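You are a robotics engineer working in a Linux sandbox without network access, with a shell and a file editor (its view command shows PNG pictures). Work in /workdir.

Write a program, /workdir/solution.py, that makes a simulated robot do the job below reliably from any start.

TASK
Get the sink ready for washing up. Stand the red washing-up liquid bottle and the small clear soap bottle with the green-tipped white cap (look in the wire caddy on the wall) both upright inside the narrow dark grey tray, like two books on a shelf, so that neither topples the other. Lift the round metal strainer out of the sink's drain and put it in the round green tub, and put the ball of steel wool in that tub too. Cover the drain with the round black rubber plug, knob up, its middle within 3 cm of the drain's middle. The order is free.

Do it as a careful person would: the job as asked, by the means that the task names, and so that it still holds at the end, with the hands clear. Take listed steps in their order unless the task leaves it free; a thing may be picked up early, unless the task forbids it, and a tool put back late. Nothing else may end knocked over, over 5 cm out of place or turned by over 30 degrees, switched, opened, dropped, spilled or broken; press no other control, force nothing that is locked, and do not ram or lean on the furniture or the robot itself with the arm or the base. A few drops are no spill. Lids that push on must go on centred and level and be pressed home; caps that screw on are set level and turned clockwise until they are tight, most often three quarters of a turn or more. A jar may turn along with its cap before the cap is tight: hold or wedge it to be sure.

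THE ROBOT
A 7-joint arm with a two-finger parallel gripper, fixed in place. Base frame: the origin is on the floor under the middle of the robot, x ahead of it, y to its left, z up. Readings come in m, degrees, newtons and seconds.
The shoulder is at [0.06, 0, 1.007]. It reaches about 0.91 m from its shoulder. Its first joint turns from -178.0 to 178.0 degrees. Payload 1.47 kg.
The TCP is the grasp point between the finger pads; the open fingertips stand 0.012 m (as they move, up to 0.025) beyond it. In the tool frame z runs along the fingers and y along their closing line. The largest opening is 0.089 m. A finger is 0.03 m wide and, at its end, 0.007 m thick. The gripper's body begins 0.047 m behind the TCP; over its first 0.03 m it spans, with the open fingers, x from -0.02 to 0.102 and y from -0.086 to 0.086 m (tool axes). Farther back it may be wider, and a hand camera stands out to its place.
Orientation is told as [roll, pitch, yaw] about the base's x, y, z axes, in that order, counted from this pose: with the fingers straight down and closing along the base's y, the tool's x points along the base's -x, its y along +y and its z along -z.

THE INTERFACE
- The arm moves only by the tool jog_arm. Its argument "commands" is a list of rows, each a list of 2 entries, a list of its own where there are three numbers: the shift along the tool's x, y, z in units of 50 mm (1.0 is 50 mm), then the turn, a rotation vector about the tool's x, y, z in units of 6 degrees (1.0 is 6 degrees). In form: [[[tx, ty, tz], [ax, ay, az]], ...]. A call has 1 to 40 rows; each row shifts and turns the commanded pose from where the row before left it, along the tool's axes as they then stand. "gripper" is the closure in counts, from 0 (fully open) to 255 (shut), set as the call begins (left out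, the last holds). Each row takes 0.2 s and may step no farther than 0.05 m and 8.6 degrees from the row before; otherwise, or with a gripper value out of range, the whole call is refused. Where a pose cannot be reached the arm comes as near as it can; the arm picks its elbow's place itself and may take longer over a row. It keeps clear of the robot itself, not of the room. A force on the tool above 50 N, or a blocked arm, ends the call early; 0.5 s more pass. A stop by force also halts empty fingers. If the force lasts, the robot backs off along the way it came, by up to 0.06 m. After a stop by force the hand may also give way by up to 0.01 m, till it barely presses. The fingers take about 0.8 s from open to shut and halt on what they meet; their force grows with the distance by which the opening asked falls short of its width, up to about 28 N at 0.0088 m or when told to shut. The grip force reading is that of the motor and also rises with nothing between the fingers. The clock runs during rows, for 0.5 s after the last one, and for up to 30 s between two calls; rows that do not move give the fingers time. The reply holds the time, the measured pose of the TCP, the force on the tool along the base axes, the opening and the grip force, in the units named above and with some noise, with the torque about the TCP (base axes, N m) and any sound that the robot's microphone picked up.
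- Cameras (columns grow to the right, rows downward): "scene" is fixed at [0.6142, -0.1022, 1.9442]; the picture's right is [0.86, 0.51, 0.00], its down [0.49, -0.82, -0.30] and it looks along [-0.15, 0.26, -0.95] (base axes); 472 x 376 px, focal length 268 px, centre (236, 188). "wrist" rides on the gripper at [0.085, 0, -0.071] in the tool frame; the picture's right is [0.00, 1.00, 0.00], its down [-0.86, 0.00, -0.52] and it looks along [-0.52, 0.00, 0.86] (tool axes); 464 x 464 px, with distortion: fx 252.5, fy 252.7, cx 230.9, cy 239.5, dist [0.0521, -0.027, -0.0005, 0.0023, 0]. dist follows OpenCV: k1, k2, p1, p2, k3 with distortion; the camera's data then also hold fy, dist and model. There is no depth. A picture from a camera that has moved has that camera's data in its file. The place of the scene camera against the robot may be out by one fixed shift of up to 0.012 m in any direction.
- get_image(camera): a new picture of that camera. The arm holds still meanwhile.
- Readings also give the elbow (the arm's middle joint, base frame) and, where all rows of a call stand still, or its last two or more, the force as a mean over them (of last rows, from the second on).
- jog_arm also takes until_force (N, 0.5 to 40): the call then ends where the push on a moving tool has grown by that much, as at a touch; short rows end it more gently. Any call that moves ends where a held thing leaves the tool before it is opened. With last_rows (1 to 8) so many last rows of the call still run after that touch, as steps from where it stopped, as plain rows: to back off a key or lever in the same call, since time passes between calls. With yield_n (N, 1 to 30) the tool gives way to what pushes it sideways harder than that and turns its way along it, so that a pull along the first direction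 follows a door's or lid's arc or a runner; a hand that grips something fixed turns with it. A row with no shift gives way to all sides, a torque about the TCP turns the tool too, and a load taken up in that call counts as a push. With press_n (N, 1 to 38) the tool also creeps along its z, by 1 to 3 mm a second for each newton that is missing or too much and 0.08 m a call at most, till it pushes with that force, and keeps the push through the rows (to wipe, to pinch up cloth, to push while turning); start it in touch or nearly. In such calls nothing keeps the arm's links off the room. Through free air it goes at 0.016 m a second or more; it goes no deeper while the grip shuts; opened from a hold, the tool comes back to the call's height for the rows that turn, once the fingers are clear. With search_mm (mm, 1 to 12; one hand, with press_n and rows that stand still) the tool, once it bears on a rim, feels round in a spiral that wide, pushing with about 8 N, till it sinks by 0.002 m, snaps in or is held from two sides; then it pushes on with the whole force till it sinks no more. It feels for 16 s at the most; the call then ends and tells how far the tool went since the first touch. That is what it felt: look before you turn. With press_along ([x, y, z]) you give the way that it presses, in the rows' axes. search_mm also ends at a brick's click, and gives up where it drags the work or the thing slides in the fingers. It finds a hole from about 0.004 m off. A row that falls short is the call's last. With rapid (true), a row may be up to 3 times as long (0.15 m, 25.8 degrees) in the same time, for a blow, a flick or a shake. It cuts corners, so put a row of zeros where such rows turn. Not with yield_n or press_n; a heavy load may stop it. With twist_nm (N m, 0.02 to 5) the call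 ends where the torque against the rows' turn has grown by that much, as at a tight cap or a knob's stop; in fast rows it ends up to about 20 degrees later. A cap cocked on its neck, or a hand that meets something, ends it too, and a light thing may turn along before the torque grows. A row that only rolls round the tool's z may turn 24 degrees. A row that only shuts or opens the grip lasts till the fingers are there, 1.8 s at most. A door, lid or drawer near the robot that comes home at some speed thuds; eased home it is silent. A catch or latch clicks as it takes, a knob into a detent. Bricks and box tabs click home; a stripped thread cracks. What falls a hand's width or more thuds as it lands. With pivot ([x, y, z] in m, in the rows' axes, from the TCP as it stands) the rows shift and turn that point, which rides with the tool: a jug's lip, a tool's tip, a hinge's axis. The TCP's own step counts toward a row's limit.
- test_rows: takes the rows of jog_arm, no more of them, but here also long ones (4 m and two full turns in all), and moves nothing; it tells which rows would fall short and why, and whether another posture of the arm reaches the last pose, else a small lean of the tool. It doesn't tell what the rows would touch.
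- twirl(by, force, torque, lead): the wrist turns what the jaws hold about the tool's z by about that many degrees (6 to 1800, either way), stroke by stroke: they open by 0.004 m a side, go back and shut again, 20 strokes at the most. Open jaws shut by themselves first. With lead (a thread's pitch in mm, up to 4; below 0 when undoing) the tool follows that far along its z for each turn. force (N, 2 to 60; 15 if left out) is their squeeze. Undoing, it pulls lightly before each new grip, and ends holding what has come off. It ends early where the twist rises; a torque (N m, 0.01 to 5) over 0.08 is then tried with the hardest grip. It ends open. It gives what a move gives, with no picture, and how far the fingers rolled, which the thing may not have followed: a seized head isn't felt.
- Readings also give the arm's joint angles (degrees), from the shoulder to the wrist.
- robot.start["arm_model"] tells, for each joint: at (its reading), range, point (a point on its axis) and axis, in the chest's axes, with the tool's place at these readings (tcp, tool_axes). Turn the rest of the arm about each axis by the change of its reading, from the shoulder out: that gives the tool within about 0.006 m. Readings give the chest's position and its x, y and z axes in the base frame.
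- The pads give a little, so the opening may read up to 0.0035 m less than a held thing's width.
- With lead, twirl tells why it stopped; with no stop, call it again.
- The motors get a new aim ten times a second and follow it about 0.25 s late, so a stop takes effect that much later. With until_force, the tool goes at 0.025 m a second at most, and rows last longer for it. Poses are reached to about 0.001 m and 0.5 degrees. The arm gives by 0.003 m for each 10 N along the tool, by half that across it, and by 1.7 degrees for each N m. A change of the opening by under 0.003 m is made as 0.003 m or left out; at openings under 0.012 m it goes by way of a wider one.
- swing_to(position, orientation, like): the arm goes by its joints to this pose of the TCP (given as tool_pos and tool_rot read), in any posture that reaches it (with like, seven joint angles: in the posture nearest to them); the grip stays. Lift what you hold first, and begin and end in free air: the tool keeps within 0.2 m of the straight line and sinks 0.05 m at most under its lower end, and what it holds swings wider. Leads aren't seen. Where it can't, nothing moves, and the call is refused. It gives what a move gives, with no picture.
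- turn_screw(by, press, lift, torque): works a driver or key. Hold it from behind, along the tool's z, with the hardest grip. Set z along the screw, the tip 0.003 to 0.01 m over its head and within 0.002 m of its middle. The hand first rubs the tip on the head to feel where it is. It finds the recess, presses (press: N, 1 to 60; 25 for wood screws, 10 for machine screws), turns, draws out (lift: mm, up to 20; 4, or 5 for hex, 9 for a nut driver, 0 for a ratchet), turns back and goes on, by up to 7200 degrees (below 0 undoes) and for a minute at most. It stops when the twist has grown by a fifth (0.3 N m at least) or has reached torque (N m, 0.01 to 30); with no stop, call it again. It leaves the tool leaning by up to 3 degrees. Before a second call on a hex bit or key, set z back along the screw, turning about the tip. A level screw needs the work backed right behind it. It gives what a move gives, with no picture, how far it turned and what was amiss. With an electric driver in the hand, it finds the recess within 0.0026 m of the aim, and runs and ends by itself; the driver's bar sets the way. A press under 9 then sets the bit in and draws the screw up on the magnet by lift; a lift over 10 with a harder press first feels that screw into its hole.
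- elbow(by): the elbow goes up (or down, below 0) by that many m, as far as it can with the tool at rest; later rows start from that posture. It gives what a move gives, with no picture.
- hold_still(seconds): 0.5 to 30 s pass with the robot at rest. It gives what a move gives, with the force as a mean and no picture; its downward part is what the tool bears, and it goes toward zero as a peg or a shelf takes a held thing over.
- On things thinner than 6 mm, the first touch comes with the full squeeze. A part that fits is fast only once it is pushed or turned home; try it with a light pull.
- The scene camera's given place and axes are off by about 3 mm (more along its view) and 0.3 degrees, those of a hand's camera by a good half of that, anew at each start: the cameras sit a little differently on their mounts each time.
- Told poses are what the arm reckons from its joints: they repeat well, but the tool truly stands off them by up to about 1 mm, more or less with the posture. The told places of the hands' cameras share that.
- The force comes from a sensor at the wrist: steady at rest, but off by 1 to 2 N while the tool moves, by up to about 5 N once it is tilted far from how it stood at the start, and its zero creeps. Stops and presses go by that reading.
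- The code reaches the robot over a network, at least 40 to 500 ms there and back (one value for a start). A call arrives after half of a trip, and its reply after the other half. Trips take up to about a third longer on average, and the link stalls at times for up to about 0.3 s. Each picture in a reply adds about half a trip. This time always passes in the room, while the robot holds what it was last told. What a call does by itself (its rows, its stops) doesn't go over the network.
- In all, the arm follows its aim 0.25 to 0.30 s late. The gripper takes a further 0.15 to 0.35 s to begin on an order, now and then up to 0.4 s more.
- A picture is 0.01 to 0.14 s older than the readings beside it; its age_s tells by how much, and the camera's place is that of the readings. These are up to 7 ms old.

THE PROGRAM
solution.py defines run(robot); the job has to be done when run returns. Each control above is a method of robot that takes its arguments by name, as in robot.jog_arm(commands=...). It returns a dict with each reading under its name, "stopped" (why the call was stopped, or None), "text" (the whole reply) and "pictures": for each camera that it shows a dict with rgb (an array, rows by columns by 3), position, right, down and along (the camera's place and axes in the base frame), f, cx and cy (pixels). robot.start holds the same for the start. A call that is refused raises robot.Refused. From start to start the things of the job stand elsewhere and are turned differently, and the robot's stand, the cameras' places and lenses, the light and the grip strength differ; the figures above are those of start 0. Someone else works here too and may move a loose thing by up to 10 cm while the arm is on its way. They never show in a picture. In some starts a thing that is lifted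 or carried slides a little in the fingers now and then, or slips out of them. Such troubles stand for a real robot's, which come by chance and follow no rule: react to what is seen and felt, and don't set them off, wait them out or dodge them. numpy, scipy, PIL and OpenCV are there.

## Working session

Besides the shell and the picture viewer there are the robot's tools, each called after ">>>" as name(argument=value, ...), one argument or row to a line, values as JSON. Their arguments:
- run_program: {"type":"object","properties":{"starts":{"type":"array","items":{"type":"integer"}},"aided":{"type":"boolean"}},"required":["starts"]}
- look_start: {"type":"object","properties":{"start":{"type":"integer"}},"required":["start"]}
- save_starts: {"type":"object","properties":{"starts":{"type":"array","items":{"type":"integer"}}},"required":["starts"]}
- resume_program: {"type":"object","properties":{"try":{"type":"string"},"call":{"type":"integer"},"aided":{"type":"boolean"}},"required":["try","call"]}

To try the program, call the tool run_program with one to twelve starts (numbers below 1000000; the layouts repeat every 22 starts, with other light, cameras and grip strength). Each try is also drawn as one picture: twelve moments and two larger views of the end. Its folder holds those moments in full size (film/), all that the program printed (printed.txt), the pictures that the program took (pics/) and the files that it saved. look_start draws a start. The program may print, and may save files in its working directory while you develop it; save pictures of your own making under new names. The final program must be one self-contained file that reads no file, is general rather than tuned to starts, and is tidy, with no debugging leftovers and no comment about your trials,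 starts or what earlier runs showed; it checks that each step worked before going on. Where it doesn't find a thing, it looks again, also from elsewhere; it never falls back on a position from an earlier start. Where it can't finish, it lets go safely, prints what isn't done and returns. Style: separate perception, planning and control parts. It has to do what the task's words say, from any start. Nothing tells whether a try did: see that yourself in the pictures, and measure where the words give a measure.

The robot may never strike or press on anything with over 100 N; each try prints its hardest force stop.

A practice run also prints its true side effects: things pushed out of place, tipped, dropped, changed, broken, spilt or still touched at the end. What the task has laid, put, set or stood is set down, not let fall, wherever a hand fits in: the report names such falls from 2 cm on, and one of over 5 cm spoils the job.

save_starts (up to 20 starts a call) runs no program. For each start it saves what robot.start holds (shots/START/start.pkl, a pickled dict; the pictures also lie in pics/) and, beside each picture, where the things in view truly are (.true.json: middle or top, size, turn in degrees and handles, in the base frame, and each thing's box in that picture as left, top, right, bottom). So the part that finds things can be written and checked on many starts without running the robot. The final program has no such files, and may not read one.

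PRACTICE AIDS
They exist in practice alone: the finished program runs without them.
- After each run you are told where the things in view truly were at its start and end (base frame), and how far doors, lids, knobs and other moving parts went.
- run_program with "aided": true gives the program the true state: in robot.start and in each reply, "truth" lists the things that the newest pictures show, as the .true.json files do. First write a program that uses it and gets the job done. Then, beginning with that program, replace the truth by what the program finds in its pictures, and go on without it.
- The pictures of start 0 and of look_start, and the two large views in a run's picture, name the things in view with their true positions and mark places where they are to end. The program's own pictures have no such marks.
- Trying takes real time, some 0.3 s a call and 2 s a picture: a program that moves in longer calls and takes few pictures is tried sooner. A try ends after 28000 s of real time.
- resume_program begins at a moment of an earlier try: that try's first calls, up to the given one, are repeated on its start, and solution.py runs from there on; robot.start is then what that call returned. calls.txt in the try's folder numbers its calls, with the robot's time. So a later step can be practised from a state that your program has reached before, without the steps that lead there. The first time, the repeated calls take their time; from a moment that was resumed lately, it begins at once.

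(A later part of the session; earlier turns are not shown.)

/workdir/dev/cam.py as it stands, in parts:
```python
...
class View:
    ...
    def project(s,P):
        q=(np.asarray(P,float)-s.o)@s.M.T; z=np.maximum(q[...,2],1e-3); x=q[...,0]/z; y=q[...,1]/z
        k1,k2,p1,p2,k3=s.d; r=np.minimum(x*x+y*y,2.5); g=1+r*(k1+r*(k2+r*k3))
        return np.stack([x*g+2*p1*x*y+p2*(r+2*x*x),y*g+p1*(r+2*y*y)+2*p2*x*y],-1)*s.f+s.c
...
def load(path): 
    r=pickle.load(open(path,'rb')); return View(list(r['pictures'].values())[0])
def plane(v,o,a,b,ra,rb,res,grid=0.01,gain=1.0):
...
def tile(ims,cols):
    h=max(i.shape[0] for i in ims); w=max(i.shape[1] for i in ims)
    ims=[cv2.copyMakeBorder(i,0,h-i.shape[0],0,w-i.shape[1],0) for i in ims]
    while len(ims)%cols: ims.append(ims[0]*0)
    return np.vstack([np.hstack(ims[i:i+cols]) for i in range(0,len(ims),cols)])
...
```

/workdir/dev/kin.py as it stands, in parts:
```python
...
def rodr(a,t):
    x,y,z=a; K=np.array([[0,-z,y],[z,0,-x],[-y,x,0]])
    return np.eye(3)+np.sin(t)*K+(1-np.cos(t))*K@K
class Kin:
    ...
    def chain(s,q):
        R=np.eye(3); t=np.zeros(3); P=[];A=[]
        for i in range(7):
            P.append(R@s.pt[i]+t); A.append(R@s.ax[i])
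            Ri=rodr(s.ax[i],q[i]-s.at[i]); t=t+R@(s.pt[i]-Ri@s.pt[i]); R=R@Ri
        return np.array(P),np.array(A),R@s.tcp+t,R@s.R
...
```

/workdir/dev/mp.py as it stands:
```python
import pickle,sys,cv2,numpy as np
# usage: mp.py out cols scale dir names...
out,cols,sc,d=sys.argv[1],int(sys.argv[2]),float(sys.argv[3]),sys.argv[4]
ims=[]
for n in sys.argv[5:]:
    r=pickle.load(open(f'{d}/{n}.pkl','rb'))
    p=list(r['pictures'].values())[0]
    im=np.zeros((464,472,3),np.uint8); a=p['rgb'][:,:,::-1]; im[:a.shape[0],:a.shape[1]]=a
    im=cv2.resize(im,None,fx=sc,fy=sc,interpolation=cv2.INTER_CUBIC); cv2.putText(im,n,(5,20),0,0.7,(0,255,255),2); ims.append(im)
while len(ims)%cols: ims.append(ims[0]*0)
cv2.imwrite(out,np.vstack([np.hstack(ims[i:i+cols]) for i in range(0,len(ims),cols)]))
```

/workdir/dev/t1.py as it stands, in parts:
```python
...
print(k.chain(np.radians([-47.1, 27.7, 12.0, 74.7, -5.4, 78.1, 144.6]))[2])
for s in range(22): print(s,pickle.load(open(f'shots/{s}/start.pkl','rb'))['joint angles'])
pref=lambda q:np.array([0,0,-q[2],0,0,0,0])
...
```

>>> run_program(
  starts=[1],
  aided=true,
)

```text
start 1: the program ran to its end; ended at 232 s after 140 calls; force stops 0; side effects: none; picture: runs/005_start1/film.png
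truly, at the start (base frame, m): washing-up liquid bottle middle [0.358, -0.505, 0.921], turned 10.0 degrees; door tray top [0.536, -0.378, 0.824], turned 99.0 degrees; dish soap bottle middle [0.795, 0.1, 0.995], turned -90.0 degrees; drain strainer middle [0.597, 0.047, 0.629], turned -90.0 degrees; small plastic tub middle [0.384, -0.685, 0.852], turned -33.0 degrees; steel scourer middle [0.55, -0.61, 0.835], turned -90.0 degrees; sink plug middle [0.354, -0.348, 0.835], turned -67.0 degrees; plug hole top [0.597, 0.047, 0.654], turned -90.0 degrees; cap of the red washing-up liquid bottle middle [0.358, -0.505, 1.018], turned 10.0 degrees; rubber band end middle [0.679, -0.184, 0.985]; storage tray middle [0.536, -0.378, 0.861], turned 99.0 degrees; swivel spout middle [0.676, -0.157, 0.958], turned to 41.0 degrees (shut 41.0, open 0.0); rubber band middle [0.716, -0.12, 1.026]; rubber band middle [0.719, -0.117, 1.025]; rubber band middle [0.724, -0.113, 1.025]; rubber band middle [0.727, -0.11, 1.025]
truly, at the end (base frame, m): washing-up liquid bottle middle [0.546, -0.427, 0.925], turned 100.0 degrees; dish soap bottle middle [0.527, -0.333, 0.875], turned -81.0 degrees; drain strainer middle [0.386, -0.694, 0.837], turned -145.0 degrees; small plastic tub middle [0.38, -0.679, 0.852], turned -34.0 degrees; steel scourer middle [0.55, -0.61, 0.835], turned -90.0 degrees; sink plug middle [0.597, 0.047, 0.669], turned -22.0 degrees; plug hole top [0.597, 0.047, 0.654], turned -90.0 degrees; cap of the red washing-up liquid bottle middle [0.546, -0.427, 1.022], turned 100.0 degrees; soap bottle cap middle [0.527, -0.333, 0.932], turned -81.0 degrees; storage tray middle [0.536, -0.378, 0.861], turned 99.0 degrees; wire utensil holder middle [0.722, -0.422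, 0.935], turned -90.0 degrees; microfibre towel middle [0.78, -0.227, 1.189], its own corners [[0.793, -0.171, 1.033], [0.794, -0.28, 1.072], [0.768, -0.268, 1.079], [0.767, -0.197, 1.063]], 6% lying open; cutting board middle [0.828, -0.45, 0.949], turned -90.0 degrees; swivel spout middle [0.676, -0.157, 0.958], turned to 41.0 degrees (shut 41.0, open 0.0); lace curtain middle [0.861, -0.478, 1.293], its own corners [[0.854, -0.246, 1.083], [0.859, -0.71, 1.084], [0.861, -0.705, 1.503], [0.85, -0.25, 1.503]], 4% lying open; mixer lever middle [0.75, -0.09, 1.071], turned to -0.0 degrees (shut 0.0, open 24.0)
truly, parts that move: swivel spout turns from 41 (shut) to 0 (open) degrees: 41 at the start, 41 to 41 on the way, 41 at the end; plain cupboard door turns from 0 (shut) to 100 (open) degrees: 0 at the start, 0 to 0 on the way, 0 at the end; filter tap knob turns from 0 (shut) to 90 (open) degrees: -0 at the start, -0 to -0 on the way, -0 at the end; mixer lever turns from 0 (shut) to 24 (open) degrees: -0 at the start, -0 to -0 on the way, -0 at the end; hot-cold swing of the mixer lever turns from 41 (shut) to -41 (open) degrees: 41 at the start, 41 to 41 on the way, 41 at the end
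]
    [('dish soap bo', [0.795, 0.1, 0.995], -90.0, 0), ('soap bottle ', [0.795, 0.1, 1.051], -90.0, 0)]
    [('dish soap bo', [0.795, 0.1, 0.995], -90.0, 0), ('soap bottle ', [0.795, 0.1, 1.051], -90.0, 0)]
down [0.7943, 0.1004, 1.0509] F [0.2, 0.4, -0.1] w 0.064 0.1 
    [('dish soap bo', [0.795, 0.1, 0.995], -90.0, 0), ('soap bottle ', [0.795, 0.1, 1.051], -90.0, 0)]
shut 150 [0.7946, 0.1006, 1.0547] F [0.6, 0.4, 3.3] w 0.0372 1.9 
shut 170 [0.7948, 0.1005, 1.0564] F [1.5, 0.5, 4.9] w 0.0317 3.4 
shut 255 [0.7952, 0.1005, 1.0564] F [0.8, 0.1, 4.9] w 0.0317 26.2 
    [('dish soap bo', [0.795, 0.101, 0.995], -90.0, 0), ('soap bottle ', [0.795, 0.101, 1.051], -90.0, 0)]
lifted [0.7952, 0.0995, 1.1159] F [0.0, 0.2, -0.8] w 0.0317 25.7 
    [('dish soap bo', [0.794, 0.1, 1.054], -90.0, 1), ('soap bottle ', [0.795, 0.1, 1.111], -90.0, 1)]
    [('dish soap bo', [0.674, 0.101, 1.061], -90.0, 1), ('soap bottle ', [0.675, 0.101, 1.117], -90.0, 1)]
    [('dish soap bo', [0.528, -0.335, 0.973], -81.0, 1), ('soap bottle ', [0.528, -0.335, 1.029], -81.0, 1)]
in [0.5284, -0.3329, 0.9447] F [0.2, 0.1, -1.0] w 0.0317 26.1 
set [0.5286, -0.3332, 0.9372] F [0.6, 0.3, -0.1] w 0.0317 25.7 stopped in row 8: the force on the tool changed by as much a
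    [('dish soap bo', [0.527, -0.333, 0.875], -81.0, 0), ('soap bottle ', [0.527, -0.333, 0.932], -81.0, 0)]
    [('dish soap bo', [0.527, -0.333, 0.875], -81.0, 0), ('soap bottle ', [0.527, -0.333, 0.932], -81.0, 0)]
    [('washing-up l', [0.359, -0.505, 0.921], 10.0, 0), ('dish soap bo', [0.527, -0.333, 0.875], -81.0, 0)]
down [0.3578, -0.5049, 1.0301] F [0.0, 0.1, 0.1] w 0.0647 0.0 
shut [0.3582, -0.5052, 1.0327] F [0.5, 0.2, 2.4] w 0.0304 27.9 
    [('washing-up l', [0.357, -0.506, 0.922], 11.0, 1), ('dish soap bo', [0.527, -0.333, 0.875], -81.0, 0)]
lifted [0.3581, -0.5046, 1.1284] F [0.3, 0.2, -1.2] w 0.0304 28.0 
    [('washing-up l', [0.356, -0.505, 1.018], 11.0, 1), ('dish soap bo', [0.527, -0.333, 0.875], -81.0, 0)]
    [('washing-up l', [0.544, -0.426, 1.023], 100.0, 2), ('dish soap bo', [0.527, -0.333, 0.875], -81.0, 0)]
in [0.5444, -0.4221, 1.0463] F [0.3, 0.5, -1.3] w 0.0304 28.1 
set [0.5432, -0.4219, 1.0369] F [0.6, 0.6, 0.3] w 0.0304 27.4 stopped in row 10: the force on the tool changed by as much 
    [('washing-up l', [0.546, -0.427, 0.925], 100.0, 0), ('dish soap bo', [0.527, -0.333, 0.875], -81.0, 0)]
    [('washing-up l', [0.546, -0.427, 0.925], 100.0, 0), ('dish soap bo', [0.527, -0.333, 0.875], -81.0, 0)]
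```

```bash
cd /workdir; head -44 runs/005_start1/printed.txt | cut -c1-150; python3 dev/mp.py view/a.png 4 0.8 runs/005_start1 st2 st4 st6 w2 w3 p4 p6 s2 s5 s7 r4 r6
```

```text
touch 0 [0.3007, -0.2497, 0.8347] F [0.3, 0.1, 0.3] w 0.0889 0.1 stopped in row 20: the force on the tool changed by as much 
  rest [0.3007, -0.2496, 0.8347] F [0.4, 0.4, 0.3] w 0.0889 0.0 
touch 80 [0.3004, -0.2501, 0.8433] F [0.2, 0.5, 0.7] w 0.0608 0.2 stopped in row 11: the force on the tool changed by as much 
  rest [0.3005, -0.2502, 0.8433] F [0.2, 0.5, 0.4] w 0.0608 0.0 
touch 140 [0.3002, -0.2496, 0.844] F [-0.1, 0.2, 0.7] w 0.04 0.1 stopped in row 10: the force on the tool changed by as much 
  rest [0.3003, -0.2497, 0.844] F [0.0, 0.2, 0.3] w 0.04 0.1 
touch 200 [0.3001, -0.2505, 0.8453] F [-0.1, 0.3, 0.0] w 0.0187 0.0 stopped in row 9: the force on the tool changed by as much a
  rest [0.3002, -0.2506, 0.8453] F [0.0, 0.2, 0.0] w 0.0187 0.1 
touch 255 [0.3002, -0.2499, 0.8443] F [-0.3, 0.6, 0.7] w 0.0 22.2 stopped in row 10: the force on the tool changed by as much 
  rest [0.3003, -0.25, 0.8443] F [-0.2, 0.5, 0.3] w 0.0 22.5 
over [0.5908, 0.0472, 0.7299] F [0.2, 0.5, -0.1] w 0.0299 0.1 
down [0.5908, 0.0466, 0.6493] F [-0.2, 0.6, 0.1] w 0.0299 0.1 
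shut [0.5908, 0.0466, 0.6495] F [0.6, 0.3, 0.8] w 0.0075 28.1 
    [('drain strain', [0.597, 0.047, 0.629], -90.0, 0)]
lifted [0.5909, 0.0463, 0.7297] F [0.4, 0.6, -0.5] w 0.0075 27.8 
    [('drain strain', [0.597, 0.047, 0.71], -90.0, 0)]
    [('drain strain', [0.512, -0.58, 0.96], -155.0, 0)]
    [('drain strain', [0.391, -0.7, 0.941], -155.0, 1)]
set [0.3919, -0.7047, 0.8774] F [0.1, 0.3, -0.3] w 0.0075 27.6 stopped in row 21: the arm was blocked (hand on something ou
    [('drain strain', [0.394, -0.703, 0.837], -151.0, 0)]
    [('drain strain', [0.394, -0.703, 0.837], -151.0, 0)]
    [('drain strain', [0.394, -0.703, 0.837], -151.0, 0), ('steel scoure', [0.55, -0.61, 0.835], -90.0, 0)]
down [0.5531, -0.6171, 0.896] F [0.5, 0.6, 0.0] w 0.0751 0.0 stopped in row 7: the arm was blocked (forearm on something 
shut 110 [0.5532, -0.6167, 0.8956] F [0.3, 0.7, -0.2] w 0.0504 0.1 
shut 130 [0.5536, -0.6171, 0.8964] F [0.3, 0.5, 0.0] w 0.0432 0.0 
shut 160 [0.5533, -0.6164, 0.8959] F [0.3, 0.2, -0.4] w 0.0333 0.2 
shut 255 [0.5536, -0.6169, 0.8955] F [0.3, 0.4, -0.5] w 0.0 20.9 
    [('drain strain', [0.394, -0.703, 0.837], -151.0, 0), ('steel scoure', [0.55, -0.61, 0.835], -90.0, 0)]
lifted [0.5367, -0.5914, 0.9466] F [0.3, 0.3, -0.2] w 0.0 20.7 
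    [('drain strain', [0.394, -0.703, 0.837], -151.0, 0), ('steel scoure', [0.55, -0.61, 0.835], -90.0, 0)]
    [('drain strain', [0.394, -0.703, 0.837], -151.0, 0), ('steel scoure', [0.55, -0.61, 0.835], -90.0, 0)]
set [0.3666, -0.6499, 0.8694] F [0.0, 0.6, 0.2] w 0.0 20.5 stopped in row 16: the force on the tool changed by as much 
    [('drain strain', [0.386, -0.694, 0.837], -145.0, 0), ('steel scoure', [0.55, -0.61, 0.835], -90.0, 0)]
    [('drain strain', [0.386, -0.694, 0.837], -145.0, 0), ('steel scoure', [0.55, -0.61, 0.835], -90.0, 0)]
    [('sink plug', [0.354, -0.348, 0.835], -67.0, 0)]
down [0.3534, -0.3488, 0.8585] F [-0.2, 0.2, 0.3] w 0.0463 0.0 
shut [0.3534, -0.3488, 0.8587] F [0.1, 0.1, 0.9] w 0.0164 28.2 
    [('sink plug', [0.353, -0.349, 0.835], -66.0, 0)]
lifted [0.3536, -0.3477, 0.9776] F [-0.1, 0.3, -0.6] w 0.0164 28.1 
    [('sink plug', [0.353, -0.347, 0.954], -66.0, 0)]
    [('sink plug', [0.597, 0.047, 0.749], -22.0, 0)]
set [0.5972, 0.0466, 0.6918] F [-0.1, 0.0, -0.3] w 0.0164 28.2 stopped in row 12: the force on the tool changed by as much 
    [('sink plug', [0.597, 0.047, 0.669], -22.0, 0)]
    [('sink plug', [0.597, 0.047, 0.669], -22.0, 0)]
```

View /workdir/view/a.png

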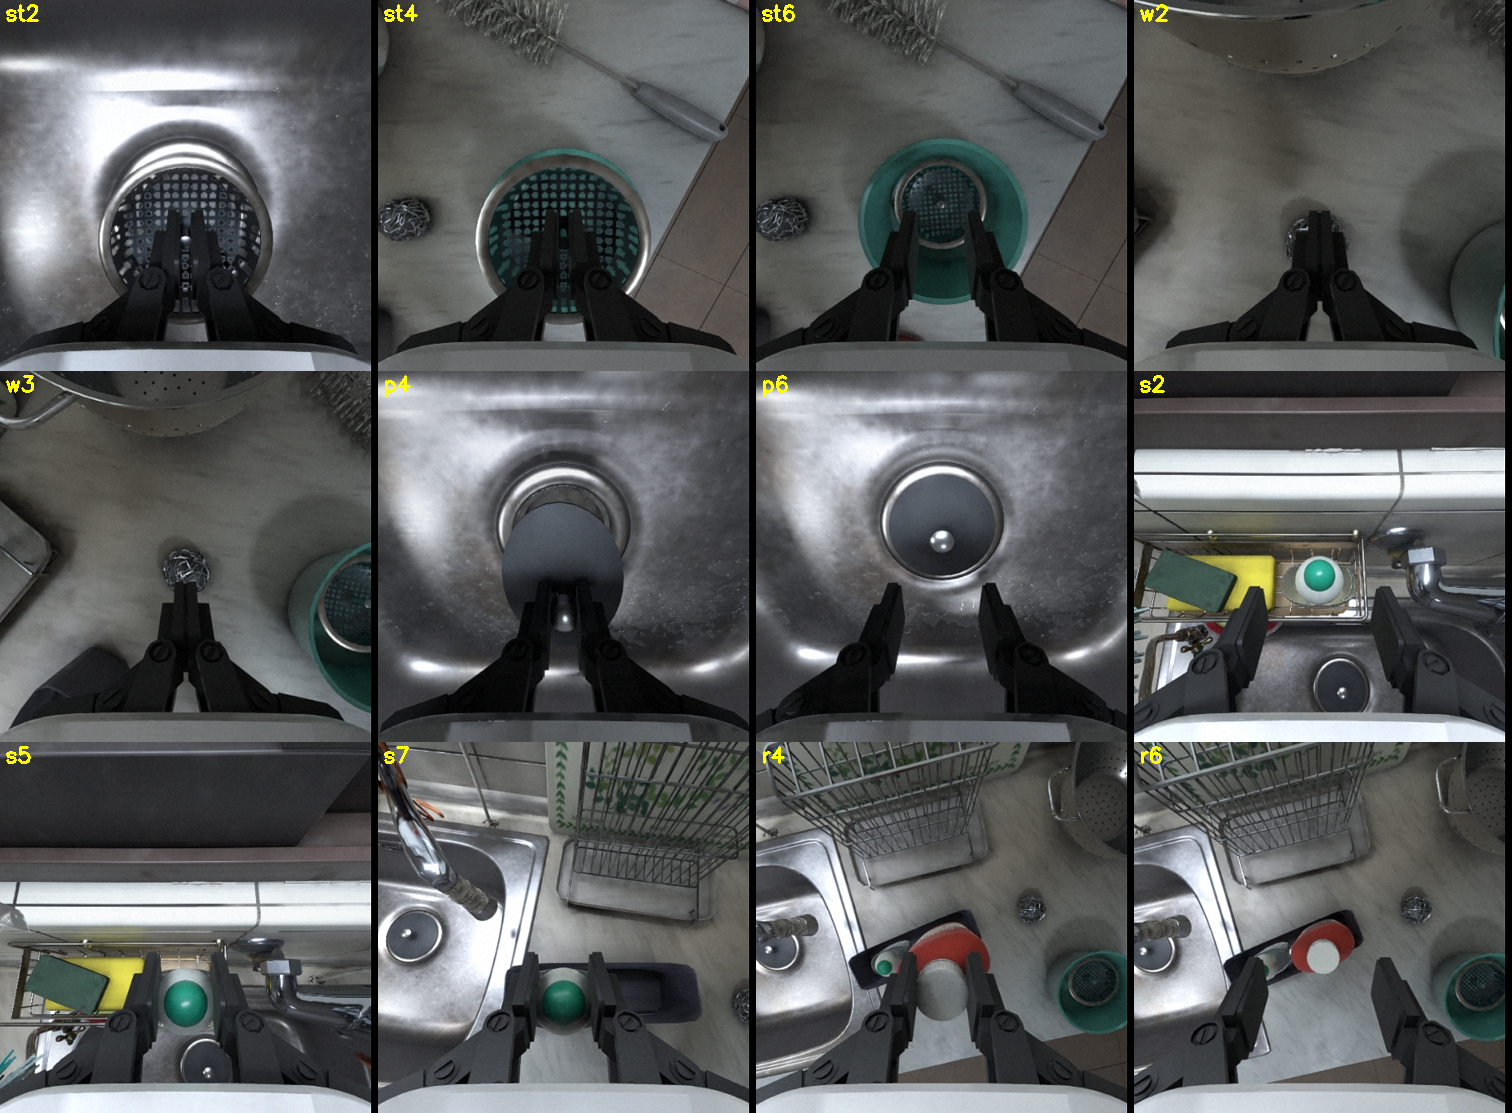

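```bash
cd /workdir; grep -i blocked runs/005_start1/calls.txt | head -3; cat > dev/t3.py <<'E'
import sys; sys.path.insert(0,'dev')
from cam import *; from kin import *
def frames(k,q):
    R=np.eye(3); t=np.zeros(3); F=[]
    for i in range(7):
        Ri=rodr(k.ax[i],q[i]-k.at[i]); t=t+R@(k.pt[i]-Ri@k.pt[i]); R=R@Ri; F.append((R.copy(),t.copy()))
    return F
res=0.005
xs=np.arange(-0.16,0.2,res); ys=np.arange(-0.14,0.14,res); zs=np.arange(1.22,1.9,res)
G=np.stack(np.meshgrid(xs,ys,zs,indexing='ij'),-1)
out=[]
for link in (3,4,5,6):
    cnt=np.zeros(G.shape[:3])
    for s in range(40):
        d=pickle.load(open(f'shots/{s}/start.pkl','rb')); k=Kin(d); v=View(d['pictures']['scene'])
        R0_,t0=frames(k,np.zeros(7))[link]; R1,t1=frames(k,np.radians(d['joint angles']))[link]
        P=((G-t0)@R0_)@R1.T+t1
        im=cv2.GaussianBlur(v.rgb,(3,3),0).astype(float); g=im.mean(2)
        e=v.project(k.chain(np.radians(d['joint angles']))[0][3:6]); e=e[(e[:,0]>3)&(e[:,0]<468)&(e[:,1]>3)&(e[:,1]<372)].astype(int)
        if len(e)==0: continue
        ref=np.max([g[b,a] for a,b in e])
        free=(g<0.55*ref)
        if link==6: free&=(im[...,0]>im[...,2]*1.05)&(g>0.25*ref)
        uv=np.round(v.project(P)).astype(int); ok=(uv[...,0]>=0)&(uv[...,0]<472)&(uv[...,1]>=0)&(uv[...,1]<376)
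        cnt+=ok&free[np.clip(uv[...,1],0,375),np.clip(uv[...,0],0,471)]
    occ=np.exp(-cnt/2.0)
    def panel(m,h,lab):
        im=cv2.resize((255*m.T[::-1]).astype(np.uint8),None,fx=3,fy=3,interpolation=cv2.INTER_NEAREST); im=cv2.cvtColor(im,cv2.COLOR_GRAY2BGR)
        for z in np.arange(1.25,1.9,0.05): y=int((1.9-z)/res*3); cv2.line(im,(0,y),(999,y),(0,120,255),1); cv2.putText(im,'%.2f'%z,(0,y),0,0.35,(0,255,0),1)
        for x in np.arange(-0.15,0.2,0.05): c=int((x-h[0])/res*3); cv2.line(im,(c,0),(c,999),(0,120,255),1); cv2.putText(im,'%d'%round(x*100),(c,10),0,0.35,(0,255,0),1)
        cv2.putText(im,lab,(5,400),0,0.5,(255,255,0),1); return im
    out+=[panel(occ.max(1),xs,'link%d xz'%(link+1)),panel(occ.max(0),ys,'yz')]
cv2.imwrite('view/a.png',np.hstack(out))
ims=[]
for s,(x0,y0) in ((3,(0,170)),(8,(20,60)),(14,(70,0)),(6,(150,0))):
    d=pickle.load(open(f'shots/{s}/start.pkl','rb')); k=Kin(d); v=View(d['pictures']['scene'])
    P,A,p,R=k.chain(np.radians(d['joint angles'])); im=cv2.resize(v.rgb[:,:,::-1],None,fx=1.7,fy=1.7)
    pt=lambda X:tuple(np.round(v.project(X)*1.7).astype(int).tolist())
    for a,b in zip(P,list(P[1:])+[p]): cv2.line(im,pt(a),pt(b),(0,0,255),1)
    for j in (3,5):
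        cv2.line(im,pt(P[j]),pt(P[j]+0.1*A[j]),(0,255,0),1); cv2.line(im,pt(P[j]),pt(P[j]-0.1*A[j]),(255,0,0),1)
    ims.append(im[int(y0*1.7):int(y0*1.7)+340,int(x0*1.7):int(x0*1.7)+384])
a=cv2.imread('view/a.png'); b=np.hstack(ims); cv2.imwrite('view/a.png',tile([a,b],1))
E
python3 dev/t3.py
```

```text
(no output)
```

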